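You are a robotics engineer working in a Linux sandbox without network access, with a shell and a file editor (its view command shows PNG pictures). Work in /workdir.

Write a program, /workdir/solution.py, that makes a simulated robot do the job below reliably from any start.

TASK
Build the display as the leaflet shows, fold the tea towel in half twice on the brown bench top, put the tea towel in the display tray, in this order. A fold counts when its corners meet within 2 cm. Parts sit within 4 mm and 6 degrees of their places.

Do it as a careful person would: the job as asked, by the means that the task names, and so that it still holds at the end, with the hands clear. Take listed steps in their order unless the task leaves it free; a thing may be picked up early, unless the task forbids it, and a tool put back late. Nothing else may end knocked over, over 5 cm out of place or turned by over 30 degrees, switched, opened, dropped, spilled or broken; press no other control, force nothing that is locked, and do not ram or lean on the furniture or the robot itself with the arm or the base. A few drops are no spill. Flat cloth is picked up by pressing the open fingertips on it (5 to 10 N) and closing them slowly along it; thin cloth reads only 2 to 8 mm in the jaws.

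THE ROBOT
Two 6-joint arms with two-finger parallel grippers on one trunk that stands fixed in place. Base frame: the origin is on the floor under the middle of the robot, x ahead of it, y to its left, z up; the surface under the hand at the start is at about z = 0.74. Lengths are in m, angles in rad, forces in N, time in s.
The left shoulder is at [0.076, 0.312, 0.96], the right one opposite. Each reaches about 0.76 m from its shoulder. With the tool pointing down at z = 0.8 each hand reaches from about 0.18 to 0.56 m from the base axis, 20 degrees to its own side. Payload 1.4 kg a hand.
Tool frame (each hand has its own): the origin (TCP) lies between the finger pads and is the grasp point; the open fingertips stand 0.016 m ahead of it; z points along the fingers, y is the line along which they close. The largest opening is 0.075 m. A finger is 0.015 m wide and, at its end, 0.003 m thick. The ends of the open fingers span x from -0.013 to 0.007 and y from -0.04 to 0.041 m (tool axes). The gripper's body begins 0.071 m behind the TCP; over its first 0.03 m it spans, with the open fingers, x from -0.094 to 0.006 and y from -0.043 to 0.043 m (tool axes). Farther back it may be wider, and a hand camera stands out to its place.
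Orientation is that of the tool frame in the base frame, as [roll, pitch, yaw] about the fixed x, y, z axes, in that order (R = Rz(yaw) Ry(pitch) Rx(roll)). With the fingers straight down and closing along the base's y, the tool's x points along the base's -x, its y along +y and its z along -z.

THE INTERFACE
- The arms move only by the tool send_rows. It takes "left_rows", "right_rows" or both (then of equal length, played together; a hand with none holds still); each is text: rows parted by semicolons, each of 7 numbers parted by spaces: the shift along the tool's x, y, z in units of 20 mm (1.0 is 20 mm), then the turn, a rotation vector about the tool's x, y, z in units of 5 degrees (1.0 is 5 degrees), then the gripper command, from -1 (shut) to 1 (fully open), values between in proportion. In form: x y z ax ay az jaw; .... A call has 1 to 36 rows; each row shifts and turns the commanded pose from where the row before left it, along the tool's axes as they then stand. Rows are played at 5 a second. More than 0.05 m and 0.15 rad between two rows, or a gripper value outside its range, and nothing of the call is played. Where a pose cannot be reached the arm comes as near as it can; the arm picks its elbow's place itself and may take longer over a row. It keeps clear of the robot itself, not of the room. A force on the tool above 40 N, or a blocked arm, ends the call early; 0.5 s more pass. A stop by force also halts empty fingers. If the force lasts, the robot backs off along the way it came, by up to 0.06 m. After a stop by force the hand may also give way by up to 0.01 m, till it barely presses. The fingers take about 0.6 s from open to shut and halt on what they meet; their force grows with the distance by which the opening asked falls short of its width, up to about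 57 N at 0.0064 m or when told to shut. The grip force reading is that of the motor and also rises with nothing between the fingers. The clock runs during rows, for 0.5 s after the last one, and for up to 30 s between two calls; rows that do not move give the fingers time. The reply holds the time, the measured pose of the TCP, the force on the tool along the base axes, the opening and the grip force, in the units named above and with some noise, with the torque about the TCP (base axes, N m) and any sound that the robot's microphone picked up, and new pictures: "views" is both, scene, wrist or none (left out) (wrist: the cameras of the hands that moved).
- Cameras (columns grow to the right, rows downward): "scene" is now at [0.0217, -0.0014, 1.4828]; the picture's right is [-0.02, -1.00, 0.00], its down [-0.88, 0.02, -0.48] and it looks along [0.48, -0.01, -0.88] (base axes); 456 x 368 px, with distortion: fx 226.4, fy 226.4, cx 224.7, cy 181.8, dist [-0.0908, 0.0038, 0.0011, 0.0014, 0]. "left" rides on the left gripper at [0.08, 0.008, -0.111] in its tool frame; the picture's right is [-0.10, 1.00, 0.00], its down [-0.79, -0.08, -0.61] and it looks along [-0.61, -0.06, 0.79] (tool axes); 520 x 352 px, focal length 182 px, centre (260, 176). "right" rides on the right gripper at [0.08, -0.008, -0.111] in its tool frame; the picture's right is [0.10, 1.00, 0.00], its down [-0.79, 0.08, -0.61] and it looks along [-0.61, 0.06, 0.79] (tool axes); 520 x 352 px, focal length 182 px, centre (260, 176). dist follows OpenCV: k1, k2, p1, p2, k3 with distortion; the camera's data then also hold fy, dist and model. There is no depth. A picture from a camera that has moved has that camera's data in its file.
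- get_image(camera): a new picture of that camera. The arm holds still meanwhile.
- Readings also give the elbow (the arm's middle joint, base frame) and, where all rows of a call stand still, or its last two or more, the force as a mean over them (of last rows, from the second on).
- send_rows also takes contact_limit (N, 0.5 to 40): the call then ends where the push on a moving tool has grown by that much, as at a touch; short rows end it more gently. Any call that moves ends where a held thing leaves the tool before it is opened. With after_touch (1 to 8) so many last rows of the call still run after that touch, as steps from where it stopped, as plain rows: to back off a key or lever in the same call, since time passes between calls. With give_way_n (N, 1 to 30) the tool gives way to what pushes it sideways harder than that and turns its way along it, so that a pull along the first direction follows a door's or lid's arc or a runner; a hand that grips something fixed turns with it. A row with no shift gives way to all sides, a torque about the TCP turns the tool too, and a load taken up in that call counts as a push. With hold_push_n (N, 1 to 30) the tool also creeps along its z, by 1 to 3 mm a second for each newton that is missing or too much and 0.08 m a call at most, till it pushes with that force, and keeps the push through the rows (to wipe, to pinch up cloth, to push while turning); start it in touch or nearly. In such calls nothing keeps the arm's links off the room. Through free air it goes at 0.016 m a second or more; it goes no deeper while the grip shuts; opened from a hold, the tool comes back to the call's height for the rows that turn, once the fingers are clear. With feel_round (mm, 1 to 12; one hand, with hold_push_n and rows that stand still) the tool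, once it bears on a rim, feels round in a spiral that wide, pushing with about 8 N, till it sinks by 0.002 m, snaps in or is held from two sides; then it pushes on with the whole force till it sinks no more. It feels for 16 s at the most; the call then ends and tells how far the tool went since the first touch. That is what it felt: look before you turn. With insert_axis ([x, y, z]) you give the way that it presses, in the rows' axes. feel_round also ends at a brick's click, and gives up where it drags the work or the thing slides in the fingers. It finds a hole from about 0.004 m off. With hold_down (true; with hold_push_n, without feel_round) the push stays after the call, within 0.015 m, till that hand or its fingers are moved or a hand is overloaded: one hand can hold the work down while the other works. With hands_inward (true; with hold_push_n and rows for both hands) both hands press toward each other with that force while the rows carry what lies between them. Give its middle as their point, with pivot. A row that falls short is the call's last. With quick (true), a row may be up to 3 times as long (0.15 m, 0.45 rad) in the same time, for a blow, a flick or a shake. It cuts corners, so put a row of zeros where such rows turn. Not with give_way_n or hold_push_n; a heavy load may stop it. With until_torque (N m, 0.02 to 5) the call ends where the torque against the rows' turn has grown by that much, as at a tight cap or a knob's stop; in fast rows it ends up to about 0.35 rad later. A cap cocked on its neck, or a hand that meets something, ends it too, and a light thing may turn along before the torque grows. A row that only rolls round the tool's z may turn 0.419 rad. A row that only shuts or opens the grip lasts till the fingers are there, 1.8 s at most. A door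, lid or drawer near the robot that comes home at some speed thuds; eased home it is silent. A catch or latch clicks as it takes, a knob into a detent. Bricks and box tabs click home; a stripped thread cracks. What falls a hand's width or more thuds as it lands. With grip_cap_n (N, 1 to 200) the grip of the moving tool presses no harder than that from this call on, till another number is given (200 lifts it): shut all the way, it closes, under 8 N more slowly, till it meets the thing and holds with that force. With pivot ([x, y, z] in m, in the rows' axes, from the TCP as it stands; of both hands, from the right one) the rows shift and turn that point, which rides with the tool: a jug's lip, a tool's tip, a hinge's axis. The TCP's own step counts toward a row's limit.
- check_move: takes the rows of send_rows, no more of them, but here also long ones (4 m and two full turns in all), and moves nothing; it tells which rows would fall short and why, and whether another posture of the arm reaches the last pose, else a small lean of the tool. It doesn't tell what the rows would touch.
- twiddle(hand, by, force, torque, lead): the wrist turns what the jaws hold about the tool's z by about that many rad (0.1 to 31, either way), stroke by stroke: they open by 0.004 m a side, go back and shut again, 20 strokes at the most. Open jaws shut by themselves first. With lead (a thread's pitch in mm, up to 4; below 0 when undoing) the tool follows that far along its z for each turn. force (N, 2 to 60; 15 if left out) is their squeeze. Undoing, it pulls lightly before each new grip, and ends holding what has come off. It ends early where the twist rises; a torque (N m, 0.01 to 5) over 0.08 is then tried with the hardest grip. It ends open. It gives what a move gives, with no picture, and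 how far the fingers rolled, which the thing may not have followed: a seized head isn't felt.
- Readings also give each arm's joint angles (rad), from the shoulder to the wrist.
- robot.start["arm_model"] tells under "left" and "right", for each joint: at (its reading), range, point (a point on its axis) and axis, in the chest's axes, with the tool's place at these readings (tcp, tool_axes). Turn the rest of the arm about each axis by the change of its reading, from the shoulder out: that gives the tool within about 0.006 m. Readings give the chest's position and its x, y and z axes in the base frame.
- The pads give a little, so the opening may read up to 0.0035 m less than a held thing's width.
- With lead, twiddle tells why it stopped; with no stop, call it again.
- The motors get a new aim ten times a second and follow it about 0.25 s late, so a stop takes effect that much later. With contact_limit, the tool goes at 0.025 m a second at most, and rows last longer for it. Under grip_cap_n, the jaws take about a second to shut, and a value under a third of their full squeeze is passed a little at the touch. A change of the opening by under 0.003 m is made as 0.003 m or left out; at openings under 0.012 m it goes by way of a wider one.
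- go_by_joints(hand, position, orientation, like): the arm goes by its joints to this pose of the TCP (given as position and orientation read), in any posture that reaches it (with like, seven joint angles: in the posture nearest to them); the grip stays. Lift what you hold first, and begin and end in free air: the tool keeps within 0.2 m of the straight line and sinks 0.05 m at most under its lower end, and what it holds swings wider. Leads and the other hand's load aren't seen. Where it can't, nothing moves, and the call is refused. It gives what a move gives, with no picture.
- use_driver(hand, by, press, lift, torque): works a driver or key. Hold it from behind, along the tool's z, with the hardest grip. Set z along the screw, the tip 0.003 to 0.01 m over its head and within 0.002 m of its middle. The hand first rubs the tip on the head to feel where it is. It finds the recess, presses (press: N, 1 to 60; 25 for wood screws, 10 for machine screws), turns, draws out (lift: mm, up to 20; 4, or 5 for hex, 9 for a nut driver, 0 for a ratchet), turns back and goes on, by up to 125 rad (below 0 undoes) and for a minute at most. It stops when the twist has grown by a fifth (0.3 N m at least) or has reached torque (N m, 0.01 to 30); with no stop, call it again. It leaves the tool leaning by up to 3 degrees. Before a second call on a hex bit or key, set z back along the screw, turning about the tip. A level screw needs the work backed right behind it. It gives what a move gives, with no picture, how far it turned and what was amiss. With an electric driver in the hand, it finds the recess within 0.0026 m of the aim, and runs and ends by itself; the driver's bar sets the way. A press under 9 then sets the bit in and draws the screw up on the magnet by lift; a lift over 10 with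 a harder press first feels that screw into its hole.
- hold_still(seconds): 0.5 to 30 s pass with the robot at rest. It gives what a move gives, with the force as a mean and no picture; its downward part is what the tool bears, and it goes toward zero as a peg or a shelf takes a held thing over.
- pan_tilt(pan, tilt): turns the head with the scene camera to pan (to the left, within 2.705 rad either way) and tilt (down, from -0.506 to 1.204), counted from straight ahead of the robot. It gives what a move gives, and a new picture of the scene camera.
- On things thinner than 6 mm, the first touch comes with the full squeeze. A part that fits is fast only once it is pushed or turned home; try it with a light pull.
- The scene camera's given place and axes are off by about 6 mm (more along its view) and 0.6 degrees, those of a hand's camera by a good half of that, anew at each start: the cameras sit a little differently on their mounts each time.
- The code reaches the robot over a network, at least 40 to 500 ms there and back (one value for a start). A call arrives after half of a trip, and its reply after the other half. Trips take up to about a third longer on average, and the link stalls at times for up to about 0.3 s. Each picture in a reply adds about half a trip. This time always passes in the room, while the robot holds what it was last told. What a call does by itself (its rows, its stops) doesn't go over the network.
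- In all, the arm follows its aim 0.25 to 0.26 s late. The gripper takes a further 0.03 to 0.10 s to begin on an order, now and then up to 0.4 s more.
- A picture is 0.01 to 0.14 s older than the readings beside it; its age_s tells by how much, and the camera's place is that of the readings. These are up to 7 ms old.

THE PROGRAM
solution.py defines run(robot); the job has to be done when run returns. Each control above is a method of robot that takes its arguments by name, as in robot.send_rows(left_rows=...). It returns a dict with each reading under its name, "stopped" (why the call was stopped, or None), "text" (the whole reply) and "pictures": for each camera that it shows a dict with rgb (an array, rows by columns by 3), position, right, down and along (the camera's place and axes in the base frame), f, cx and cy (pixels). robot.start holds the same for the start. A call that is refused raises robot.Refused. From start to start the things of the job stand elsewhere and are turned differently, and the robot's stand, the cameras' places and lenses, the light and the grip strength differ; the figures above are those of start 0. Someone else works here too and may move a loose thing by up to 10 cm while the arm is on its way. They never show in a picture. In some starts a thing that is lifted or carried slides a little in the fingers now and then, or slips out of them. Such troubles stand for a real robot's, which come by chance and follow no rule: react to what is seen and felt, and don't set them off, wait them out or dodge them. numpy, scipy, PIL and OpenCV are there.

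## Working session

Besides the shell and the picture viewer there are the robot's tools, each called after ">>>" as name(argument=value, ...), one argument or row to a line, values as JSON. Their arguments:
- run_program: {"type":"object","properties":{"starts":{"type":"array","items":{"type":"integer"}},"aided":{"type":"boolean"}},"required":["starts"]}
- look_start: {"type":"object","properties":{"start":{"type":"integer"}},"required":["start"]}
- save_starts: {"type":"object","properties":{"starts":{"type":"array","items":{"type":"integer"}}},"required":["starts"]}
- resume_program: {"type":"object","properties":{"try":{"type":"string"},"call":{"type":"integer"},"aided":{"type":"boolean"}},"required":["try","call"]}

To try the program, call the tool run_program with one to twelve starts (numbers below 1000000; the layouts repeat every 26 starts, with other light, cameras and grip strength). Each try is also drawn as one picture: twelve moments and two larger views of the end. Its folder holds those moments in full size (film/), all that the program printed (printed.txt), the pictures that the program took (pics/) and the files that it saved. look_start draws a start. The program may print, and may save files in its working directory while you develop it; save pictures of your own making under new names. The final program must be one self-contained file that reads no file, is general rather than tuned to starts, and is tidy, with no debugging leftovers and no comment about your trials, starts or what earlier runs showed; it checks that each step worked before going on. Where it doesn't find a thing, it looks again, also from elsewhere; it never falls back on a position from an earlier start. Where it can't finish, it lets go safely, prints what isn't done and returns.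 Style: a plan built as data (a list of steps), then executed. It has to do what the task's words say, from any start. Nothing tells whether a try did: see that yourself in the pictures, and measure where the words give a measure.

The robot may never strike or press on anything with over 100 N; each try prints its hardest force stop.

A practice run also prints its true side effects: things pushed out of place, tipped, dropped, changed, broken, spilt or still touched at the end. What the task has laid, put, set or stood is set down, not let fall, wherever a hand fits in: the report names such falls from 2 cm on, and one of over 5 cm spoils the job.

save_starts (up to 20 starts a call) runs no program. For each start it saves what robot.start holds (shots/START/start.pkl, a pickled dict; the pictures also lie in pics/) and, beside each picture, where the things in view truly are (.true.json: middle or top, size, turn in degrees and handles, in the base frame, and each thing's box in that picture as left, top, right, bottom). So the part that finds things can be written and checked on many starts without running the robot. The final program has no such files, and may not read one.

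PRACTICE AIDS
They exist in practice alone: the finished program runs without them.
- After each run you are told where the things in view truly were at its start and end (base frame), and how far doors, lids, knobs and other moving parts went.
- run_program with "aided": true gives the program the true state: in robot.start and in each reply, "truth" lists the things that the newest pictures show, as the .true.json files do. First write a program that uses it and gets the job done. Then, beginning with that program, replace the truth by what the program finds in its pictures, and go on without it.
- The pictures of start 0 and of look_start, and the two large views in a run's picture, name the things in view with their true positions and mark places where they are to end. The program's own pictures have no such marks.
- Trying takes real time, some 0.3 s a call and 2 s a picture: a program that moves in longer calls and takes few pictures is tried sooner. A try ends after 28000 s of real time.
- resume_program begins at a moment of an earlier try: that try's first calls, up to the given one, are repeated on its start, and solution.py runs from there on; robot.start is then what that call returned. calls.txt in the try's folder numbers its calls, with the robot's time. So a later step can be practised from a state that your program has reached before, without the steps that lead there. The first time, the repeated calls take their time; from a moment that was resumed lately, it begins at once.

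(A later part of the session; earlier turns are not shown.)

```bash
cd /workdir && cat src/f_shapes.py src/g_match.py src/h_rig.py
```

```text
def stroke(a, b, radius=0.0, spacing=0.005):
    """Edge points along a line, as rows of place, tangent and the radius of a rod around it."""
    length = np.linalg.norm(np.subtract(b, a))
    count = max(2, round((length - 0.004) / spacing))
    t = np.linspace(0.002 / length, 1 - 0.002 / length, 2 * count + 1)[1::2, None]
    return np.c_[a + np.subtract(b, a) * t, np.tile([*unit(np.subtract(b, a)), radius], (count, 1))]


def circle(T, size, radius=0.0, count=16):
    a = np.arange(count) * 2 * np.pi / count
    out = np.c_[np.cos(a), np.sin(a), 0 * a]
    return np.c_[apply(T, out * size), np.cross(UP, out) @ T[:3, :3].T, np.full(count, radius)]


def loop(x, y0, y1, z, spacing=0.005):
    corners = [(-x, y0, z), (x, y0, z), (x, y1, z), (-x, y1, z)]
    return np.vstack([stroke(corners[k - 1], corners[k], 0, spacing) for k in range(4)])


def creases(solid, spacing=0.005):
    return np.vstack([stroke(a, b, 0, spacing) for a, b in solid.edges])


def dowel_edges(z0, z1):
    return np.vstack([stroke((0, 0, z0), (0, 0, z1), s * DOWEL, 0.004) for s in (-1, 1)])


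def lattice(x, y, z, counts):
    axes = [np.linspace(low, high, n) for (low, high), n in zip((x, y, z), counts)]
    return np.stack(np.meshgrid(*axes), -1).reshape(-1, 3)


class Shape:
    """A kind of thing in its own frame (origin under its middle): bodies, edges, colour and points that have it,
    ways to rest, and dark pits, each with a light point beside it."""

    def __init__(self, solids, edges, colour, core, rests=(), pits=np.zeros((0, 2, 3))):
        self.solids, self.edges, self.colour, self.core, self.pits = solids, np.vstack(edges), colour, core, pits
        self.corners = np.vstack([s.corners for s in solids])
        self.middle = (self.corners.min(0) + self.corners.max(0)) / 2
        self.rests = [pose([0, 0, -(self.corners @ R[2]).min()], R) for R in (np.eye(3), *rests)]

    def outline(self, eye):
        """The edge points that the shape itself does not hide from an eye, and their tangents."""
        P, tangents = self.edges[:, :3], self.edges[:, 3:6]
        aside = np.cross(tangents, P - eye)
        P = P + aside * self.edges[:, 6:] / (np.linalg.norm(aside, axis=1, keepdims=True) + 1e-9)
        seen = ~np.any([s.hides(eye, P, -0.0009) for s in self.solids], 0)
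        return P[seen], tangents[seen]


BENCH_Z, BENCH_DEPTH = 0.74, 0.78
DOWEL = 0.006
RAIL_Y, RAIL_Z, HOLE_X = 0.150, 0.028, 0.060
RING = pose([0, 0, 0.057], rx(np.pi / 2))
FLAT = (rx(np.pi / 2), rx(-np.pi / 2))
LABEL_BODY, SIGN_BODY, BLOCK_BODY = box(0.07, 0.012, 0, 0.046), box(0.17, 0.02, 0, 0.05), box(0.17, 0.05, 0, 0.022)

LABEL = Shape([LABEL_BODY], [creases(LABEL_BODY, 0.004)], "cream",
              lattice((-0.03, 0.03), (-0.003, 0.003), (0.004, 0.042), (5, 2, 3)), FLAT)
SIGN = Shape([SIGN_BODY], [creases(SIGN_BODY), circle(pose([0, 0, 0.05]), 0.0064)], "green",
             lattice((-0.08, 0.08), (-0.006, 0.006), (0.004, 0.046), (8, 2, 2)), FLAT)
BLOCK = Shape([BLOCK_BODY], [creases(BLOCK_BODY)], "khaki",
              lattice((-0.08, 0.08), (-0.02, 0.02), (0.004, 0.018), (8, 2, 2)))
POST = Shape([rod((0, 0, 0), (0, 0, 0.11), DOWEL, 12)],
             [dowel_edges(0, 0.11)] + [circle(pose([0, 0, z]), 0.0053, 0, 12) for z in (0, 0.11)], "dark wood",
             lattice((0, 0), (0, 0), (0.005, 0.105), (1, 1, 14)), FLAT[:1])
HOOP = Shape([rod((0, -0.004, 0.057), (0, 0.004, 0.057), 0.03, 16), rod((0, 0, 0), (0, 0, 0.028), DOWEL, 12)],
             [circle(RING, 0.027, s * 0.004, 36) for s in (-1, 1)] + [dowel_edges(0, 0.028), circle(pose(), 0.0053, 0, 12)],
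             "pink", circle(RING, 0.015, 0, 12)[:, :3], FLAT)
TRAY = Shape([box(0.235, 0.324, 0, 0.005)] + [
    slabs((x0, x1, y0, y1, 0), (x0, x1, y0, y1, RAIL_Z)) for x0, x1, y0, y1 in (
        (-0.1175, 0.1175, 0.132, 0.162), (-0.1175, 0.1175, -0.162, -0.156),
        (-0.1175, -0.1115, -0.162, 0.162), (0.1115, 0.1175, -0.162, 0.162))],
    [loop(0.1175, -0.162, 0.162, z, 0.012) for z in (0, RAIL_Z)]
    + [loop(0.1115, -0.156, 0.132, z, 0.016) for z in (0.005, RAIL_Z)]
    + [loop(0.036, RAIL_Y - 0.0066, RAIL_Y + 0.0066, RAIL_Z, 0.004)]
    + [circle(pose([s * HOLE_X, RAIL_Y, RAIL_Z]), 0.0063) for s in (-1, 1)], "pine",
    lattice((-0.1, 0.1), (-0.145, 0.125), (0.015, 0.015), (5, 6, 1)),
    pits=np.array([[(s * x, RAIL_Y, RAIL_Z) for x in pair] for s in (-1, 1) for pair in ((HOLE_X, 0.08), (0.025, 0.09), (0.008, 0.1))]))
LEAFLET = Shape([slabs((-0.21, 0.21, -0.097, 0.097, 0), (-0.21, 0.21, -0.004, 0.004, 0.265))],
                [loop(0.21, -0.097, 0.097, 0, 0.01)]
                + [stroke((x, y, 0), (x, y / 2, 0.135), 0, 0.01) for x in (-0.21, 0.21) for y in (-0.097, 0.097)],
                "cream", lattice((-0.2, 0.2), (-0.08, 0.08), (0.03, 0.03), (10, 3, 1)))
BENCH = [(slabs((0.1, 1.1, -1.0, 1.0, BENCH_Z - 0.1), (0.1, 1.1, -1.0, 1.0, BENCH_Z - 0.004)), pose())]
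BEAM = [(slabs((-0.12, 0.158, -0.42, 0.42, 0.815), (-0.12, 0.158, -0.42, 0.42, 0.892)), pose()),
        (rod((-0.03, 0, 0.89), (-0.03, 0, 1.45), 0.05), pose())]


# Stages of a search, each with the picture's blur in pixels and the number of poses tried.
COARSE = ((2.0, 900), (2.0, 400), (1.2, 400), (1.2, 300), (0.7, 300))
FINE = ((1.2, 1200), (1.2, 400), (0.7, 400), (0.7, 300))


def hidden(eye, P, screens):
    """Which points lie behind any of the screens: placed solids, each with a margin."""
    out = np.zeros(len(P), bool)
    if len(P):
        middle = P.mean(0)
        ray, size = middle - eye, np.linalg.norm(P - middle, axis=1).max()
        for solid, T, grow in screens:
            c = apply(T, solid.middle) - eye
            if np.linalg.norm(c - ray * np.clip(c @ ray / (ray @ ray), 0, 1)) < solid.radius + size + grow:
                back = inv(T)
                out |= solid.hides(apply(back, eye), apply(back, P), grow)
    return out


def in_sight(view, shape, T, screens):
    """The edge points and tangents of a placed shape that the picture should show."""
    eye = view.T[:3, 3]
    P, tangents = shape.outline(apply(inv(T), eye))
    world = apply(T, P)
    keep = view.shows(view.project(world)) & ~hidden(eye, world, screens)
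    return P[keep], tangents[keep]


def rate(view, shape, T, steps, screens, blur):
    """How well edges and colour fit the picture after each of these small steps from T."""
    P, tangents = in_sight(view, shape, T, screens)
    if len(P) < 8:
        return np.zeros(len(steps))
    every = 1 + len(P) // 90
    P, tangents = P[::every], tangents[::every]
    core, pits = (some[~hidden(view.T[:3, 3], apply(T, marks), screens)]
                  for some, marks in ((shape.core, shape.core), (shape.pits, shape.pits[:, 0])))
    C = inv(view.T) @ T
    R = C[:3, :3] @ Rotation.from_rotvec(steps[:, 3:]).as_matrix()
    t = apply(C, steps[:, :3])[:, None]
    uv, normals = view.across(P @ R.transpose(0, 2, 1) + t, tangents @ R.transpose(0, 2, 1))
    along, aside = view.contrast(uv, normals, blur)
    score = (np.tanh(np.maximum(along - aside, 0) * (blur + 0.6) / 25) * view.shows(uv)).mean(1)
    if len(core):
        uv = view.pixels(core @ R.transpose(0, 2, 1) + t)
        score += 0.7 * (sample(view.tint(shape.colour), uv) * view.shows(uv)).mean(1)
    if len(pits):
        uv = np.array([view.pixels(pits[:, k] @ R.transpose(0, 2, 1) + t) for k in (0, 1)])
        dark, light = np.minimum(sample(view.tones(), uv)[..., 2], 0.6)
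        score += 0.5 * (np.tanh(np.maximum(light - dark, 0)) * view.shows(uv).all(0)).mean(1)
    return score


def anneal(view, shape, T, doubt, screens, stages=COARSE):
    """Searches round T, as far as the doubt goes, for the pose that fits the picture best."""
    rng = np.random.default_rng(0)
    mean, cov, weigh = np.zeros(6), doubt, np.linalg.inv(doubt)
    for blur, count in stages:
        steps = rng.standard_normal((count, 6)) @ np.linalg.cholesky(cov).T
        steps[0] = 0
        score = rate(view, shape, T @ step(mean), steps, screens, blur)
        score -= 0.004 * np.einsum("ni,ij,nj->n", steps + mean, weigh, steps + mean)
        best = steps[np.argsort(-score)[:25]]
        mean, cov = mean + best[:3].mean(0), 0.8 * np.cov(best.T) + 0.1 * cov
    return T @ step(mean)


class Match:
    """A shape's edges as found in a picture, starting from a pose near the true one."""

    def __init__(self, view, shape, T, doubt, screens):
        self.T, self.quality, self.count, self.score, self.good = T, 0.0, 0, 0.0, False
        prior, x = np.linalg.inv(doubt), np.zeros(6)
        for reach in (4, 3, 2, 1.5):
            self.points, tangents = in_sight(view, shape, self.T, screens)
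            if len(self.points) < 8:
                self.count = 0
                return
            C = inv(view.T) @ self.T
            uv, self.normals = view.across(apply(C, self.points), tangents @ C[:3, :3].T)
            self.uv, trust = self.nearest_edges(view, uv, self.normals, reach)
            self.count = len(uv)
            worth = min(1.0, 60 / self.count) / 0.6 ** 2
            for _ in range(3):
                r, G = edge_errors(view, inv(view.T) @ self.T, self.points, self.uv, self.normals)
                self.weights = worth * trust / (1 + (r / (0.3 * reach)) ** 2)
                W = self.weights[:, None]
                dx = np.linalg.solve(prior + G.T @ (G * W), (G * W).T @ r - prior @ x)
                self.T, x = self.T @ step(dx), x + dx
        self.quality = np.mean((np.abs(r) < 0.8) * np.minimum(1, 2 * trust))
        self.score = rate(view, shape, self.T, np.zeros((1, 6)), screens, 0.7)[0]
        self.good = bool(self.count >= 15 and self.quality > 0.45 and self.score > 0.6)

    @property
    def merit(self):
        return self.score + 0.6 * self.quality

    @staticmethod
    def nearest_edges(view, uv, normals, reach):
        """The likeliest edge along each normal, and how far it can be trusted."""
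        offsets = np.arange(-reach - 0.5, reach + 0.6, 0.5)
        line = uv[:, None] + normals[:, None] * offsets[:, None]
        beside = np.c_[normals[:, 1], -normals[:, 0]][:, None] * 0.8
        along, aside = np.mean([view.contrast(line + k * beside, normals[:, None], 0.6) for k in (-1, 0, 1)], 0)
        inner = along[:, 1:-1]
        peaks = (inner >= along[:, :-2]) & (inner > along[:, 2:]) & (inner > 1.3 * aside[:, 1:-1])
        merit = peaks * np.sqrt(inner) * np.exp(-0.5 * (offsets[1:-1] / reach) ** 2)
        rows, k = np.arange(len(uv)), merit.argmax(1) + 1
        a, b, c = along[rows, k - 1], along[rows, k], along[rows, k + 1]
        shift = offsets[k] + 0.5 * np.clip(0.5 * (a - c) / np.minimum(a - 2 * b + c, -1e-6), -1, 1)
        return uv + normals * shift[:, None], (merit.max(1) > 0) * np.clip((b - 3) / 15, 0, 1)


OPENING = 0.075
DEAD_BAND = np.radians([[-0.53, -1.45, -0.9, -0.9, -0.7, -0.7], [0.5, 1.2, 0.6, 0.7, 0.6, 0.65]])
BACKLASH = np.radians([0.16, 0, 0, 0, 0, 0])
STIFFNESS = np.array([80.0, 80, 80, 15, 10, 10])
SLACK = spread(1.5, 0.35)


class Trouble(Exception):
    """A step did not work out."""


def jaw_for(width):
    return float(np.clip(2 * width / OPENING - 1, -1, 1))


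def motor_pose(reply, side):
    return pose(reply[side + "_position"], Rotation.from_euler("xyz", reply[side + "_orientation"]).as_matrix())


def joint_readings(reply, side):
    """The six joint angles, taken from the tool's pose where that gives them more finely."""
    q = np.delete(np.array(reply[side + "_joint angles"], float), 2)
    finer = ik(side, motor_pose(reply, side))
    return finer if finer is not None and np.abs(finer - q).max() < 0.004 else q


class Arm:
    """One arm: what its motors report, the aim that it was last given, and its calibrated frames."""

    def __init__(self, side, belief, start):
        self.side, self.belief = side, belief
        self.joints = Joints(belief, side, joint_readings(start, side))
        self.hand = Frame(belief, self.joints, pose(), SLACK)
        mount = inv(motor_pose(start, side)) @ stated_pose(start["pictures"][side])
        self.camera = Frame(belief, self.hand, mount, spread(3.0, 0.4))
        self.aim, self.aim_known, self.jaw, self.holding = self.q, True, 1.0, 0.0
        self.band, self.way, self.turned = DEAD_BAND.copy(), np.zeros(6), self.q
        self.read(start)

    @property
    def q(self):
        return self.joints.q

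    @property
    def tool(self):
        return self.hand.T

    def read(self, reply):
        """Takes new readings; the farther the arm has gone, the less is known of its slack."""
        motors = joint_readings(reply, self.side)
        q = self.turned = np.clip(self.turned, motors - BACKLASH, motors + BACKLASH)
        gone = np.linalg.norm(q - self.q)
        if gone > 0.003:
            keep = np.exp(-gone / 0.7)
            self.hand.local = blend(pose(), self.hand.local, keep)
            self.belief.forget(self.hand, SLACK * (1.02 - keep ** 2), keep)
        self.joints.q = q
        self.width = reply[self.side + "_gripper_width"]
        self.force = np.array(reply[self.side + "_contact_force"])

    def solve(self, T):
        """The motor readings at which the tool truly stands at T, or None."""
        q = ik(self.side, inv(self.joints.parent.T) @ T @ inv(self.hand.local))
        return None if q is None else q - self.joints.local

    def need(self, T):
        """The motor readings for a pose, or for one a little nearer where the arm is too short."""
        for nearer in np.arange(0, 0.025, 0.002):
            q = self.solve(shifted(T, unit(arm_base(self.side) - T[:3, 3]) * nearer))
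            if q is not None:
                return q
        raise Trouble(f"the {self.side} arm cannot reach {T[:3, 3].round(3)}")

    def pressing(self, T, point, force):
        """The joint angles to aim at, so that the tool, held up at T by a touch at a point, presses with this force."""
        q, local = self.need(T), apply(inv(T), point)
        levers = np.array([apply(self.tool_at(q + turn), local) - apply(self.tool_at(q), local) for turn in np.eye(6) * 1e-5])
        return q + levers @ force / 1e-5 / STIFFNESS

    def ease(self, T):
        """How far (rad) the arm stays from its limits and from full stretch with the tool at T."""
        q = self.solve(T)
        if q is None:
            return -1.0
        return min((q - Q_LOW).min(), (Q_HIGH - q).min(), 0.5 * (q[2] - FORE_BEND - 0.15))

    def comfort(self, T):
        """Rates a pose: higher away from the limits and with a straighter wrist."""
        ease = self.ease(T)
        return ease if ease < 0 else min(ease, 0.35) - 0.05 * np.abs(self.solve(T)[4:] - (np.pi / 2, 0)).sum()

    def tool_at(self, q):
        return self.joints.parent.T @ fk(self.side, q + self.joints.local) @ self.hand.local

    def solids(self, q, width):
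        """The hand's and the links' solids at these joint angles; the upper arm comes last."""
        base = self.joints.parent.T
        return (hand_solids(self.side, self.tool_at(q), width)
                + [(s, base @ T) for s, T in link_solids(self.side, q + self.joints.local)])

    def aims_for(self, qs):
        """Aims that lead each joint by its friction band, so that the arm itself follows qs."""
        aims, here, self.way = [], self.q, np.zeros(6)
        idle = np.radians(0.12)
        lead = np.clip(self.aim - self.q, self.band[0] + idle, self.band[1] - idle)
        for q in qs:
            going = np.abs(q - here) > np.radians(0.07)
            way = np.where(going, np.sign(q - here), self.way)
            self.way, self.turned = way, np.where(way != self.way, here, self.turned)
            here = np.where(going, q, here)
            aim = here + np.where(self.way == 0, lead, np.where(self.way > 0, self.band[1], self.band[0]))
            aims.append(np.clip(aim, Q_LOW + 0.005, Q_HIGH - 0.005))
        return aims

    def learn(self):
        """After a move through free air, the lead of each joint that was to move shows its band's edge."""
        self.aim_known &= np.abs(self.aim - self.q).max() < np.radians(3.5)
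        for edge, way in enumerate((-1, 1)):
            change = np.where(self.way == way, self.aim - self.q - self.band[edge], 0)
            self.band[edge] += change
            self.band[1 - edge] += 0.4 * change
        self.band = np.clip(self.band, DEAD_BAND - np.radians(0.9), DEAD_BAND + np.radians(0.9))


class Rig:
    """Both arms and the calls that move them."""

    def __init__(self, robot, belief):
        self.robot = robot
        self.arm = {side: Arm(side, belief, robot.start) for side in SIDE}
        self.stopped, self.slipped = None, False

    def take(self, reply):
        for arm in self.arm.values():
            arm.read(reply)
        self.stopped, self.slipped = reply["stopped"], "held thing left" in str(reply["stopped"])
        return reply

    def rows_for(self, aims, jaws):
        """Joint aims and jaw commands, cut into steps that the robot accepts."""
        count = max(len(a) for a in aims.values())
        tracks, rows = {}, {side: [] for side in aims}
        for side, a in aims.items():
            arm = self.arm[side]
            j = list(jaws.get(side, [arm.jaw]))
            tracks[side] = [np.r_[arm.aim, arm.jaw]] + [np.r_[a[min(k, len(a) - 1)], j[min(k, len(j) - 1)]]
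                                                        for k in range(count)]
        for k in range(count):
            gaps = [gap(fk(side, t[k]), fk(side, t[k + 1])) for side, t in tracks.items()]
            parts = 1 + int(max(max(d / 0.042, a / 0.13) for d, a in gaps))
            for side, t in tracks.items():
                rows[side] += list(np.linspace(t[k], t[k + 1], parts + 1)[1:])
        return rows

    def play(self, aims, jaws=None):
        """Sends joint aims, one list per arm. Returns whether all were played; a thing that leaves a hand ends them."""
        rows = self.rows_for(aims, jaws or {})
        for first in range(0, len(rows[next(iter(rows))]), 36):
            text = {}
            for side in rows:
                poses = [fk(side, self.arm[side].aim)] + [fk(side, row) for row in rows[side][first:first + 36]]
                lines = []
                for A, B, row in zip(poses, poses[1:], rows[side][first:]):
                    D = inv(A) @ B
                    numbers = [*(D[:3, 3] / 0.02), *(rotvec(D[:3, :3]) / np.radians(5)), np.clip(row[6], -1, 1)]
                    lines.append(" ".join(f"{v:.5f}" for v in numbers))
                text[side + "_rows"] = "; ".join(lines)
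            reply = self.take(self.robot.send_rows(**text))
            for side in rows:
                arm, last = self.arm[side], rows[side][first:first + 36][-1]
                arm.aim, arm.jaw = last[:6], last[6]
                if self.stopped or f"{side} hand out of reach" in reply["text"]:
                    arm.aim, arm.aim_known = arm.q, arm.aim_known and self.slipped
            if self.slipped:
                return False
            if self.stopped:
                raise Trouble(self.stopped)
            if "hand out of reach" in reply["text"]:
                break
        return True

    def resync(self, side):
        """Gives the arm its own place as its aim, after a call that left the aim unknown."""
        arm = self.arm[side]
        for ahead in (0, 0.03, 0.03):
            self.move(side, shifted(arm.tool, np.array([ahead, 0, 0.02])), free=False)
            q, M = arm.q, fk(side, arm.q)
            angles = Rotation.from_matrix(M[:3, :3]).as_euler("xyz")
            with suppress(self.robot.Refused):
                self.take(self.robot.go_by_joints(hand=side, position=M[:3, 3].tolist(), orientation=angles.tolist(),
                                                  like=np.insert(q, 2, 0.0).tolist()))
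                arm.aim, arm.aim_known, arm.band = q, True, DEAD_BAND.copy()
                return
        raise Trouble(f"the {side} arm is stuck")

    def track(self, paths, jaws=None, free=True):
        """Moves the arms through lists of joint angles; `free` says that they touch nothing."""
        aims = {side: self.arm[side].aims_for(qs) for side, qs in paths.items()}
        done = self.play({side: a + a[-1:] for side, a in aims.items()}, jaws)
        if done and free:
            for side in paths:
                self.arm[side].learn()
        return done

    def follow(self, paths, **options):
        """Moves the tools through lists of poses."""
        return self.track({side: [self.arm[side].need(T) for T in poses] for side, poses in paths.items()}, **options)

    def move(self, side, T, stride=0.02, turn=0.1, **options):
        return self.follow({side: line(self.arm[side].tool, T, stride, turn)}, **options)

    def settle(self, goals, within=0.001, tries=4):
        """Corrects small misses of the tools in free air."""
        for _ in range(tries):
            off = {side: [T] for side, T in goals.items() if np.dot(gap(self.arm[side].tool, T), (1, 0.06)) > within}
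            if not off:
                return
            self.follow(off)

    def work_jaws(self, widths, rest=3):
        """Takes the jaws through lists of widths while the arms hold still."""
        return self.play({side: [self.arm[side].aim] * (len(steps) + rest) for side, steps in widths.items()},
                         {side: [jaw_for(width) for width in steps] for side, steps in widths.items()})

    def set_jaws(self, widths, rows=1, rest=3):
        return self.work_jaws({side: np.linspace((self.arm[side].jaw + 1) * OPENING / 2, width, rows + 1)[1:]
                               for side, width in widths.items()}, rest)
```

```bash
cd /workdir && cat src/i_world.py src/j_moves.py
```

```text
STANDING = spread(np.array([12, 12, 0.3]), np.array([0.05, 0.05, 6]))
UNEVEN = spread(np.array([2, 2, 2]), np.array([1.5, 1.5, 3]))
SEATED = spread(np.array([0.5, 0.4, 0.4]), np.array([1.2, 1.2, 1.2]))
JAW_SHADE = slabs((-0.06, 0.005, -0.02, 0.02, -0.06), (-0.06, 0.005, -0.02, 0.02, 0.016))
FINGERTIP = np.array([0.0047, 0.002, 0.0164])
LETTERING = {LABEL: 0.0295, SIGN: 0.0175}
CHECK, STRIPE = 0.046, 0.015
FACING = np.array([[1.0, 0, 0], [0, 1, 0], [-1, 0, 0], [0, -1, 0]])


class Thing(Frame):
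    """A rigid thing in the room."""

    def __init__(self, belief, name, shape):
        super().__init__(belief, None, pose(), STANDING)
        self.name, self.shape, self.known, self.play = name, shape, False, STANDING

    def put(self, parent, T, doubt, play):
        """Believes the thing to be at T, fixed to a parent; `play` is how far it may come to shift there."""
        self.reset(parent, T, doubt)
        self.known, self.play = True, play

    def lose(self):
        self.put(None, self.T, STANDING, STANDING)
        self.known = False

    @property
    def solids(self):
        return placed(self.shape.solids, self.T) if self.known else []

    @property
    def middle(self):
        return apply(self.T, self.shape.middle)

    @property
    def corners(self):
        return apply(self.T, self.shape.corners)


def doubt_about(point, R, doubt, T):
    """A doubt given about a point along the axes R, in the axes of a thing at T."""
    A = np.linalg.solve(twist_map(T), twist_map(pose(point, R)))
    return A @ doubt @ A.T


def on_bench(T, rest=pose()):
    """The pose near T at which a thing lies flat on the bench, in one of its ways to rest."""
    flat = pose(UP * BENCH_Z, rz(heading_of(T[:3, :3] @ rest[0, :3]))) @ rest
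    return shifted(flat, (T - flat)[:3, 3] * (1, 1, 0))


class Sighting:
    """Points of a frame and the pixels at which they were seen."""

    def __init__(self, points, uv):
        self.points, self.uv = np.repeat(points, 2, 0), np.repeat(uv, 2, 0)
        self.normals, self.weights = np.tile(np.eye(2), (len(uv), 1)), np.full(2 * len(uv), 1 / 0.4 ** 2)


class Outline:
    """The towel as it lies: a rectangle on the bench, and the points at which its sides were last seen."""

    def __init__(self, T, size):
        self.T, self.size, self.seen = T, np.array(size, float), [np.zeros((0, 3))] * 4

    @property
    def middle(self):
        return self.T[:3, 3]

    @property
    def corners(self):
        return apply(self.T, lattice((-0.5, 0.5), (-0.5, 0.5), (0, 0), (2, 2, 1)) * np.r_[self.size, 0])

    def complete(self, size, front):
        """Places a side that is hidden or hangs over the bench's edge by the opposite side and the towel's known size."""
        for k, out in enumerate(FACING):
            hanging = apply(self.T, out * size[k % 2] / 2)[0] < front + 0.02
            if (hanging or len(self.seen[k]) < 0.6 * len(self.seen[k - 2])) and self.T[0, :3] @ out < -0.7:
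                self.T = self.T @ pose(out * (size - self.size)[k % 2] / 2)
                self.size[k % 2] = size[k % 2]

    def fit(self, seen):
        """Moves the sides onto points that were seen on them; a side without any follows the opposite one."""
        side = np.concatenate([np.full(len(points), k) for k, points in enumerate(seen)])
        P, n = apply(inv(self.T), np.vstack(seen)), FACING[side]
        A, b = np.c_[np.eye(4)[side], np.cross(P, n)[:, 2]], (P * n).sum(1) - np.tile(self.size / 2, 2)[side]
        habit = np.array([[1, 0, 1, 0, 0], [0, 1, 0, 1, 0]])
        prior, weights = habit.T @ habit * 0.3 + np.eye(5) * 1e-4, np.ones(len(b))
        for width in (0.01, 0.005, 0.003, 0.003):
            d = np.linalg.solve(A.T @ (A * weights[:, None]) + prior, A.T @ (b * weights))
            weights = 1 / (1 + ((A @ d - b) / width) ** 2)
        self.T = self.T @ pose(R=rz(-d[4])) @ pose([*(d[:2] - d[2:4]) / 2, 0])
        self.size, self.seen = self.size + d[:2] + d[2:4], seen


class World:
    """What is known of the robot and the things around it, and how pictures add to that."""

    def __init__(self, robot):
        self.belief = Belief()
        self.rig = Rig(robot, self.belief)
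        self.arm = self.rig.arm
        self.neck = Frame(self.belief, None, stated_pose(robot.start["pictures"]["scene"]), spread(0.5, 0.05))
        self.head = Frame(self.belief, self.neck, pose(), spread(np.array([6, 6, 10]), 0.6))
        self.things = [Thing(self.belief, name, shape) for name, shape in (
            ("leaflet", LEAFLET), ("tray", TRAY), ("post block", BLOCK), ("sign", SIGN), ("label", LABEL),
            ("hoop", HOOP), ("first post", POST), ("second post", POST))]
        self.leaflet, self.tray, self.block, self.sign, self.label, self.hoop, *self.posts = self.things
        self.towel, self.front, self.stripes, self.rail_votes = None, None, np.ones(2), 0.0

    def picture(self, camera):
        picture = self.rig.robot.get_image(camera=camera)["pictures"][camera]
        return View(picture, self.head if camera == "scene" else self.arm[camera].camera)

    def turn_head(self, pan, tilt):
        picture = self.rig.take(self.rig.robot.pan_tilt(pan=pan, tilt=tilt))["pictures"]["scene"]
        self.neck.local = stated_pose(picture)
        return View(picture, self.head)

    def screens(self, view, thing=None):
        """Everything that can hide a thing in this view."""
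        out = [(s, T, 0.001) for other in self.things if other is not thing for s, T in other.solids]
        out += [(s, T, 0.004) for s, T in BEAM[:1]]
        for arm in self.arm.values():
            if view.camera is arm.camera:
                out += [(s, T, 0.002) for s, T in fingers(arm.tool, arm.width) + placed(PALM, arm.tool)]
                if thing and thing.shape is POST and thing.parent is arm.hand:
                    out.append((JAW_SHADE, arm.tool, 0.0))
            else:
                out += [(s, T, 0.004) for s, T in arm.solids(arm.q, arm.width)]
        return out

    def sight_fingertips(self, side):
        """Calibrates where the hand's camera sits from its open fingertips before a light wall."""
        arm, view = self.arm[side], self.picture(side)
        tips = np.array([FINGERTIP * (1, s, 1) + (0, s * arm.width / 2, 0) for s in (-1, 1)])
        grey, found = view.rgb.mean(2), []
        offsets = np.stack(np.meshgrid(*[np.arange(-14, 14, 0.25)] * 2), -1)
        for tip in tips:
            guess, back = view.project(apply(arm.tool, [tip, tip - (0.01, 0, 0.02)]))
            patch = sample(grey, guess + offsets)
            labels, _ = ndimage.label(patch < (np.percentile(patch, 3) + np.percentile(patch, 70)) / 2)
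            finger = offsets[labels == 1 + np.bincount(labels.ravel(), minlength=2)[1:].argmax()]
            if not len(finger):
                return False
            reach = finger @ unit(guess - back)
            found.append(guess + finger[reach > reach.max() - 0.6].mean(0))
        return self.belief.fuse(view, arm.hand, Sighting(tips, np.array(found)), 20)

    def see(self, view, thing):
        """Refines the pose of a thing near where it is believed. Returns whether it was recognised, None if hidden."""
        shape, screens = thing.shape, self.screens(view, thing)
        shown, whole = (len(in_sight(view, shape, thing.T, some)[0]) for some in (screens, []))
        if not thing.known or shown < max(15, 0.3 * whole):
            return None
        if shape is HOOP and abs(unit(thing.middle - view.T[:3, 3]) @ thing.T[:3, 1]) < 0.3:
            return None
        doubt = self.belief.between(thing, view.camera) + spread(0.7, 0.4)
        match = max((Match(view, shape, anneal(view, shape, thing.T, 2 * doubt, screens, stages), doubt, screens)
                     for stages in (FINE, COARSE)), key=lambda match: match.merit)
        if match.quality < 0.75:
            wide = doubt + thing.play
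            moved = Match(view, shape, anneal(view, shape, thing.T, wide, screens), wide, screens)
            if moved.good and moved.merit > match.merit + 0.18:
                self.belief.forget(thing, thing.play, 1.0)
                match = moved
        if match.good and not self.belief.fuse(view, thing, match, 35):
            self.belief.forget(thing, thing.play, 1.0)
            return self.belief.fuse(view, thing, match, 70)
        return match.good if match.count >= 15 else None

    def orient_tray(self, view):
        """Counts what a picture tells about which end of the tray has the rail, and turns the belief if need be."""
        tray, screens = self.tray, self.screens(view, self.tray)
        doubt = self.belief.between(tray, view.camera) + spread(np.array([3, 10, 0.5]), np.array([0.2, 0.2, 1]))
        kept, turned = (Match(view, TRAY, anneal(view, TRAY, T, doubt, screens), doubt, screens)
                        for T in (tray.T, tray.T @ pose([0, -0.012, 0], rz(np.pi))))
        self.rail_votes += kept.merit - turned.merit
        if self.rail_votes < 0:
            tray.put(None, on_bench(turned.T), STANDING, STANDING)
            self.rail_votes *= -1
            self.see(view, tray)

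    def orient_board(self, view, thing):
        """Turns the belief of a board upside down, if its lettering is seen on the wrong side of its middle."""
        (length, thickness, height), busy = np.ptp(thing.shape.corners, axis=0), []
        face = np.sign(apply(inv(thing.T), view.T[:3, 3])[1]) * thickness / 2
        for z in (LETTERING[thing.shape], height - LETTERING[thing.shape]):
            local = lattice((-0.4 * length, 0.4 * length), (face, face), (z - 0.0015, z + 0.0015), (int(length / 0.002), 1, 3))
            P = apply(thing.T, local)
            shown = ~hidden(view.T[:3, 3], P, self.screens(view, thing)).reshape(-1, 3)
            steps = np.diff(sample(view.tones(), view.project(P))[:, 2].reshape(-1, 3), axis=0)
            busy.append(np.abs(steps * shown[1:] * shown[:-1]).sum())
        if busy[1] > busy[0]:
            T = thing.T @ pose(UP * height, ry(np.pi))
            play = doubt_about(thing.middle, np.eye(3), STANDING + UNEVEN, T)
            thing.put(None, T, play / 4, play)
            self.see(view, thing)

    def seeds(self, view, thing, rest, near, radius):
        """Spots on the bench where the picture has the colour of a thing that rests this way."""
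        shape, cell = thing.shape, 0.005
        z = BENCH_Z + apply(rest, shape.middle)[2]
        xs, ys = np.arange(0.12, 0.95, cell), np.arange(-0.85, 0.85, cell)
        P = np.stack(np.meshgrid(xs, ys, [z], indexing="ij"), -1).reshape(-1, 3)
        uv = view.project(P)
        tint, blue = (sample(view.tint(colour), uv) * view.shows(uv) for colour in (shape.colour, "blue"))
        size = 0.15 * np.ptp(shape.corners, axis=0).max() / cell
        blobs = (ndimage.gaussian_filter((tint - blue).reshape(len(xs), -1), size)
                 - 1.8 * ndimage.gaussian_filter(tint.reshape(len(xs), -1), 4 * size))
        peaks = ((blobs == ndimage.maximum_filter(blobs, 7)) & (blobs > 0.02)).ravel()
        peaks &= (np.abs(P[:, 0] - self.front - BENCH_DEPTH / 2) < BENCH_DEPTH / 2 - 0.01)
        peaks = np.nonzero(peaks & (np.linalg.norm(P[:, :2] - near[:2], axis=1) < radius))[0]
        peaks = peaks[~hidden(view.T[:3, 3], P[peaks], self.screens(view, thing))]
        return P[peaks[np.argsort(-blobs.ravel()[peaks])[:10]]]

    def find(self, view, thing, near, radius, any_way=False, seeds=None):
        """Searches a part of the bench for a thing; a known one is taken to be turned by little. Returns whether it
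        was found."""
        shape, screens, guesses = thing.shape, self.screens(view, thing), []
        yaws = heading_of(thing.T[:3, 0]) + np.radians(np.arange(-48, 49, 12) if thing.known else np.arange(0, 360, 12))
        least = max(0.8, thing.known * (rate(view, shape, thing.T, np.zeros((1, 6)), screens, 0.7)[0] + 0.15))
        size = np.ptp(shape.corners, axis=0).max()
        shifts = lattice((-0.12 * size, 0.12 * size), (-0.12 * size, 0.12 * size), (0, 0), (7, 7, 1))
        for rest in shape.rests if any_way else shape.rests[:1]:
            for seed in self.seeds(view, thing, rest, near, radius) if seeds is None else seeds:
                tries = []
                for yaw in yaws:
                    T = pose(R=rz(yaw)) @ rest
                    T = shifted(T, seed - apply(T, shape.middle))
                    scores = rate(view, shape, T, np.c_[shifts @ T[:3, :3], 0 * shifts], screens, 2.0)
                    tries.append((scores.max(), shifted(T, shifts[scores.argmax()]), rest))
                guesses += sorted(tries, key=lambda guess: -guess[0])[:3]
        best, others = None, [s for other in self.things if other is not thing and not other.parent for s in other.solids]
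        for _, T, rest in sorted(guesses, key=lambda guess: -guess[0])[:6]:
            play = doubt_about(apply(T, shape.middle), np.eye(3), STANDING + any_way * UNEVEN, T)
            doubt = play + doubt_about(apply(T, shape.middle), np.eye(3), spread(np.array([30 * size] * 2 + [2]), 0.6), T)
            T = anneal(view, shape, T, doubt, screens)
            for start in [T] + [T @ pose([0, y, 0], rz(np.pi)) for y in (0, -0.024) if shape is TRAY and not thing.known]:
                match = Match(view, shape, start, doubt, screens)
                if match.good and match.score > least and (best is None or match.score > best[0].score) and (
                        any_way or clearance(placed(shape.solids, match.T), others) > -0.004):
                    best = match, on_bench(match.T, rest), play
        if best is None:
            return False
        thing.put(None, best[1], best[2], best[2])
        self.belief.fuse(view, thing, best[0])
        return True

    def cloth_map(self, view, cell):
        """The bench from above: places, how blue each one is, and whether the picture shows it."""
        xs, ys = np.arange(0.1, 0.9, cell), np.arange(-0.8, 0.7, cell)
        P = np.stack(np.meshgrid(xs, ys, [BENCH_Z + 0.002], indexing="ij"), -1)[:, :, 0]
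        uv = view.project(P)
        shown = view.shows(uv)
        shown[shown] = ~hidden(view.T[:3, 3], P[shown], self.screens(view))
        return P, uv, shown

    def find_towel(self, view):
        """Finds the towel's rough outline as the largest patch with its blue in it, near where it is expected."""
        P, uv, shown = self.cloth_map(view, 0.004)
        blue = (sample(view.tint("blue"), uv) > 0.6) & shown
        pale = ndimage.binary_opening((sample(view.tones(), uv)[..., 0] > 0.33) & shown)
        labels, count = ndimage.label(pale & ndimage.binary_dilation(blue, iterations=4))
        away = np.linalg.norm(P[blue] - (self.towel.middle if self.towel else (0.42, 0, BENCH_Z)), axis=1)
        votes = np.bincount(labels[blue], np.exp(-(away / 0.35) ** 2), count + 2)[1:]
        if votes.max() < 200:
            return False
        middle, size, turn = cv2.minAreaRect(P[labels == 1 + votes.argmax()][:, :2].astype(np.float32))
        quarters = round((turn - (np.degrees(heading_of(self.towel.T[:3, 0])) if self.towel else 90)) / 90)
        before = self.towel
        self.towel = Outline(pose([*middle, BENCH_Z], rz(np.radians(turn - 90 * quarters))), size[::1 - 2 * (quarters % 2)])
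        self.trace_towel(view)
        self.front = self.bench_front(view) or self.front or self.towel.corners[:, 0].min() - 0.025
        if before:
            self.towel.complete(before.size, self.front)
        return True

    def towel_moved(self, view):
        """Whether the picture shows bare bench where the towel is believed to be."""
        local = lattice((-0.5, 0.5), (-0.5, 0.5), (0, 0), (50, 50, 1)) * np.r_[self.towel.size, 0]
        inside, P = (self.towel.size / 2 - np.abs(local[:, :2])).min(1), apply(self.towel.T, local)
        uv = view.project(P)
        shown = view.shows(uv) & ~hidden(view.T[:3, 3], P, self.screens(view)) & (P[:, 0] > self.front + 0.01)
        cloth = sample(view.tones(), uv)[..., 0] > 0.3
        return bool(((inside > 0.015) & ~cloth & shown).sum() > 0.04 * shown.sum())

    def blue_share(self, view, outline):
        """How much of what the picture shows of an outline has the towel's blue."""
        P = apply(outline.T, lattice((-0.5, 0.5), (-0.5, 0.5), (0, 0), (40, 40, 1)) * np.r_[outline.size, 0])
        uv = view.project(P)
        shown = view.shows(uv) & ~hidden(view.T[:3, 3], P, self.screens(view, self.tray))
        return (sample(view.tint("blue"), uv)[shown] > 0.6).sum() / max(1, shown.sum())

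    def bench_front(self, view):
        """Where the bench begins, judged by its far edge before the pale wall; None if that is unseen."""
        P = lattice((0.7, 1.3), (-0.45, 0.45), (BENCH_Z, BENCH_Z), (200, 31, 1)).reshape(31, -1, 3)
        uv = view.project(P)
        shown = view.shows(uv)
        shown[shown] = ~hidden(view.T[:3, 3], P[shown], self.screens(view))
        wood = np.clip((0.22 - sample(view.tones(), uv)[..., 0]) / 0.15, -1, 1) * shown
        ends = [row[k, 0] for row, tone, k in zip(P, wood, np.cumsum(wood, 1).argmax(1))
                if 20 < k < 180 and tone[k - 20:k].mean() > 0.6 and tone[k:k + 20].mean() < -0.5]
        return np.percentile(ends, 65) - BENCH_DEPTH if len(ends) > 4 else None

    def read_stripes(self, view):
        """Notes to which side of the flat towel's middle the stripe lies, along the axis that runs across the picture."""
        axis = np.abs(self.towel.T[1, :2]).argmax()
        self.stripes[axis] = np.sign(self.stripe(view, self.towel.T @ pose(R=rz(axis * np.pi / 2)), 0.12, 0.1) or 1)

    def stripe(self, view, T, length=CHECK, width=0.02):
        """How far along x the towel's nearest light stripe lies from the origin of a frame on it; None if unseen."""
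        local = lattice((-length, length), (-width, width), (0.004, 0.004), (90, 15, 1))
        P = apply(T, local)
        uv = view.project(P)
        shown = view.shows(uv) & ~hidden(view.T[:3, 3], P, self.screens(view))
        angles = local[shown, :1] * 2 * np.pi / CHECK * (1, 2, 3)
        terms = np.c_[np.cos(angles), np.sin(angles), np.ones(len(angles))]
        fit = np.linalg.lstsq(terms, -sample(view.tones(), uv)[shown, 0], rcond=None)[0]
        if shown.mean() < 0.3 or np.hypot(fit[0], fit[3]) < 0.06:
            return None
        return np.arctan2(fit[3], fit[0]) * CHECK / (2 * np.pi)

    def cloth_strip(self, view, T):
        """The cloth's tones along a frame's x axis, every half millimetre; NaN where they are hidden."""
        P = apply(T, lattice((-0.1, 0.1), (-0.008, 0.016), (0, 0), (401, 9, 1))).reshape(9, -1, 3)
        uv = view.project(P)
        shown = view.shows(uv)
        shown[shown] = ~hidden(view.T[:3, 3], P[shown], self.screens(view))
        return np.where(shown, sample(view.tones(), uv)[..., 0], np.nan)

    def cloth_edge(self, view, T, half, out, reach=0.03):
        """Points at which the cloth ends, sought across a line that runs to either side of a frame's y axis."""
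        count = int(half / 0.0025)
        P = apply(T, lattice((-half, half), (out - reach, out + reach), (0, 0), (count, int(reach / 0.0005), 1)))
        P = P.reshape(-1, count, 3).swapaxes(0, 1)
        uv = view.project(P)
        shown = view.shows(uv)
        shown[shown] = ~hidden(view.T[:3, 3], P[shown], self.screens(view))
        cloth = np.clip((sample(view.tones(), uv)[..., 0] - 0.3) / 0.15, -1, 1) * shown
        ends = np.clip(np.cumsum(cloth, 1).argmax(1), 8, P.shape[1] - 10)
        return np.array([(row[k] + row[k + 1]) / 2 for row, tone, k in zip(P, cloth, ends)
                         if tone[k - 8:k].mean() > 0.6 and tone[k + 2:k + 9].mean() < -0.6]).reshape(-1, 3)

    def trace_towel(self, view):
        """Refines the towel's outline from its edges in a picture."""
        towel = self.towel
        seen = [self.cloth_edge(view, towel.T @ pose(UP * 0.002, rz((k - 1) * np.pi / 2)), towel.size[1 - k % 2] / 2 - 0.008,
                                towel.size[k % 2] / 2) for k in range(4)]
        if sum(map(len, seen)) > 10:
            towel.fit(seen)


OTHER = {"left": "right", "right": "left"}
SIGHT = np.array([-np.sin(0.26), 0, np.cos(0.26)])
EYE = np.array([0.08, 0, -0.111])


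def viewpoint(target, distance, heading, tilt, aside=0.0):
    """The tool pose at which the hand's camera sees a target just past the fingers, or to one side of them."""
    R = tool_axes(heading, tilt)
    return pose(target - R @ SIGHT * distance, rz(aside) @ R) @ pose(-EYE)


def drawn_back(T, distance):
    return T @ pose([0, 0, -distance])


def grow_trees(start, goal, passable):
    """Joint angles that lead from start to goal, found by growing a tree from each end; or None."""
    rng, trees = np.random.default_rng(0), [[[start]], [[goal]]]
    low = np.maximum(np.minimum(start, goal) - 0.8, Q_LOW + (0.05, 0.05, 0.45, 0.05, 0.05, 0.05))
    high = np.minimum(np.maximum(start, goal) + 0.8, Q_HIGH - 0.05)

    def nearest(tree, q):
        return min(tree, key=lambda branch: np.linalg.norm((branch[-1] - q) * (3, 3, 2, 1, 1, 0.7)))

    for k in range(500):
        aim = rng.uniform(low, high)
        branch = nearest(trees[k % 2], aim)
        q = branch[-1] + (aim - branch[-1]) * rng.uniform(0.05, 0.5)
        if passable(branch[-1], q):
            trees[k % 2].append(branch + [q])
            other = nearest(trees[1 - k % 2], q)
            if passable(q, other[-1]):
                way, stops = (branch + [q] + other[::-1])[::1 - 2 * (k % 2)], [start]
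                while len(way) > 1:
                    way = way[next((j for j in range(len(way) - 1, 1, -1) if passable(way[0], way[j])), 1):]
                    stops.append(way[0])
                return stops
    return None


class Mover:
    """Moves the arms through the room without touching what is known to be there."""

    def __init__(self, world):
        self.world, self.rig, self.arm = world, world.rig, world.arm
        self.care = 1.0

    def held(self, side):
        return [thing for thing in self.world.things if thing.parent is self.arm[side].hand]

    def obstacles(self, side, ignore=(), other_arm=True):
        other, held = self.arm[OTHER[side]], self.held(side)
        things = [s for thing in self.world.things if thing not in ignore and thing not in held for s in thing.solids]
        return things + BENCH + BEAM + (other.solids(other.q, other.width) if other_arm else [])

    def room(self, side, q, obstacles, width=None, enough=0.03, load=True):
        """The least distance of the arm, and what it holds, from the obstacles at these joint angles."""
        arm = self.arm[side]
        solids = arm.solids(q, arm.width if width is None else width)
        held = [s for thing in self.held(side) if load for s in placed(thing.shape.solids, arm.tool_at(q) @ thing.local)]
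        return min(clearance(solids[:-1] + held, obstacles, enough), clearance(solids[:-3] + held, solids[-1:], enough))

    def fits(self, side, T, obstacles, margin, ease=0.1, **options):
        """Whether a pose keeps its margins to obstacles and limits; both shrink with `care` when a plan is hard to find."""
        arm, margin = self.arm[side], max(margin * self.care, 0.0005)
        return arm.ease(T) > ease * self.care and self.room(side, arm.solve(T), obstacles, enough=margin, **options) >= margin

    def within_reach(self, side, T):
        """The pose, drawn in toward the shoulder as far as needed."""
        inward = unit((arm_base(side) - T[:3, 3]) * (1, 1, 0))
        for _ in range(20):
            if self.arm[side].ease(T) > 0.1:
                break
            T = shifted(T, inward * 0.015)
        return T

    def route(self, side, T):
        """A clear way to a pose, as joint angles, or None."""
        arm, obstacles = self.arm[side], self.obstacles(side)
        ends, poses = [arm.q, arm.need(T)], [arm.tool, T]
        rooms = [self.room(side, q, obstacles) for q in ends]

        def steps(a, b):
            count = 1 + int(max(gap(arm.tool_at(a), arm.tool_at(b))[0] / 0.025, np.abs(b - a).max() / 0.1))
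            return list(np.linspace(a, b, count + 1)[1:])

        def clear(q):
            away = [np.dot(gap(arm.tool_at(q), P), (1, 0.05)) for P in poses]
            need = min(margin, *(room - 0.003 + 12 * margin * d for room, d in zip(rooms, away)))
            return self.room(side, q, obstacles, enough=max(need, 0.001)) >= need

        def passable(a, b):
            path = steps(a, b)
            return all(clear(q) for q in path[3::4] + path[1::4] + path[::2])

        for margin in (0.025, 0.012):
            stops = None
            for lifts in ((), (0.04, 0.04), (0.1, 0.03), (0.03, 0.1), (0.1, 0.1), (0.17, 0.17)):
                detour = [self.within_reach(side, shifted(P, UP * lift)) for P, lift in zip(poses, lifts)]
                if all(arm.ease(P) > 0.02 for P in detour):
                    way = [ends[0], *map(arm.solve, detour), ends[1]]
                    if all(map(passable, way, way[1:])):
                        stops = way
                        break
            stops = stops or grow_trees(*ends, passable)
            if stops:
                return [q for a, b in zip(stops, stops[1:]) for q in steps(a, b)]
        return None

    def go(self, side, T):
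        """Goes to a pose through free air."""
        arm = self.arm[side]
        for _ in range(2):
            if not arm.aim_known:
                self.rig.resync(side)
            path = self.route(side, T)
            if path is None:
                raise Trouble(f"no clear way for the {side} arm")
            before = path[-2] if len(path) > 1 else arm.q
            path[-1:] = [before + (path[-1] - before) * share for share in (0.6, 0.9, 1.0)]
            if not self.rig.track({side: path}):
                raise Trouble(f"something has left the {side} hand")
            if arm.aim_known:
                return
        raise Trouble(f"the {side} arm does not follow its aim")

    def park(self, side):
        """Takes a hand out to its own side, clear of the head's view."""
        self.go(side, pose([0.36, -0.56 * SIDE[side], 1.1], tool_axes(-0.35 * SIDE[side], 1.3)))

    def make_way(self, side, place):
        """Parks a hand that is near a place where the other one is to work."""
        if np.linalg.norm((self.arm[side].tool[:3, 3] - place)[:2]) < 0.35:
            self.park(side)

    def viewpoints(self, side, target, wishes, more_obstacles=()):
        """Clear poses near the wished (distance, heading from the shoulder's, tilt) that look at a target."""
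        outward, obstacles = heading_of(target - arm_base(side)), self.obstacles(side) + list(more_obstacles)
        for distance, heading, tilt in wishes:
            for more in (0, 0.04, 0.08, 0.14):
                T = self.within_reach(side, viewpoint(target, distance + more, outward + heading, tilt + more))
                if self.fits(side, T, obstacles, 0.03):
                    yield T
                    break
```

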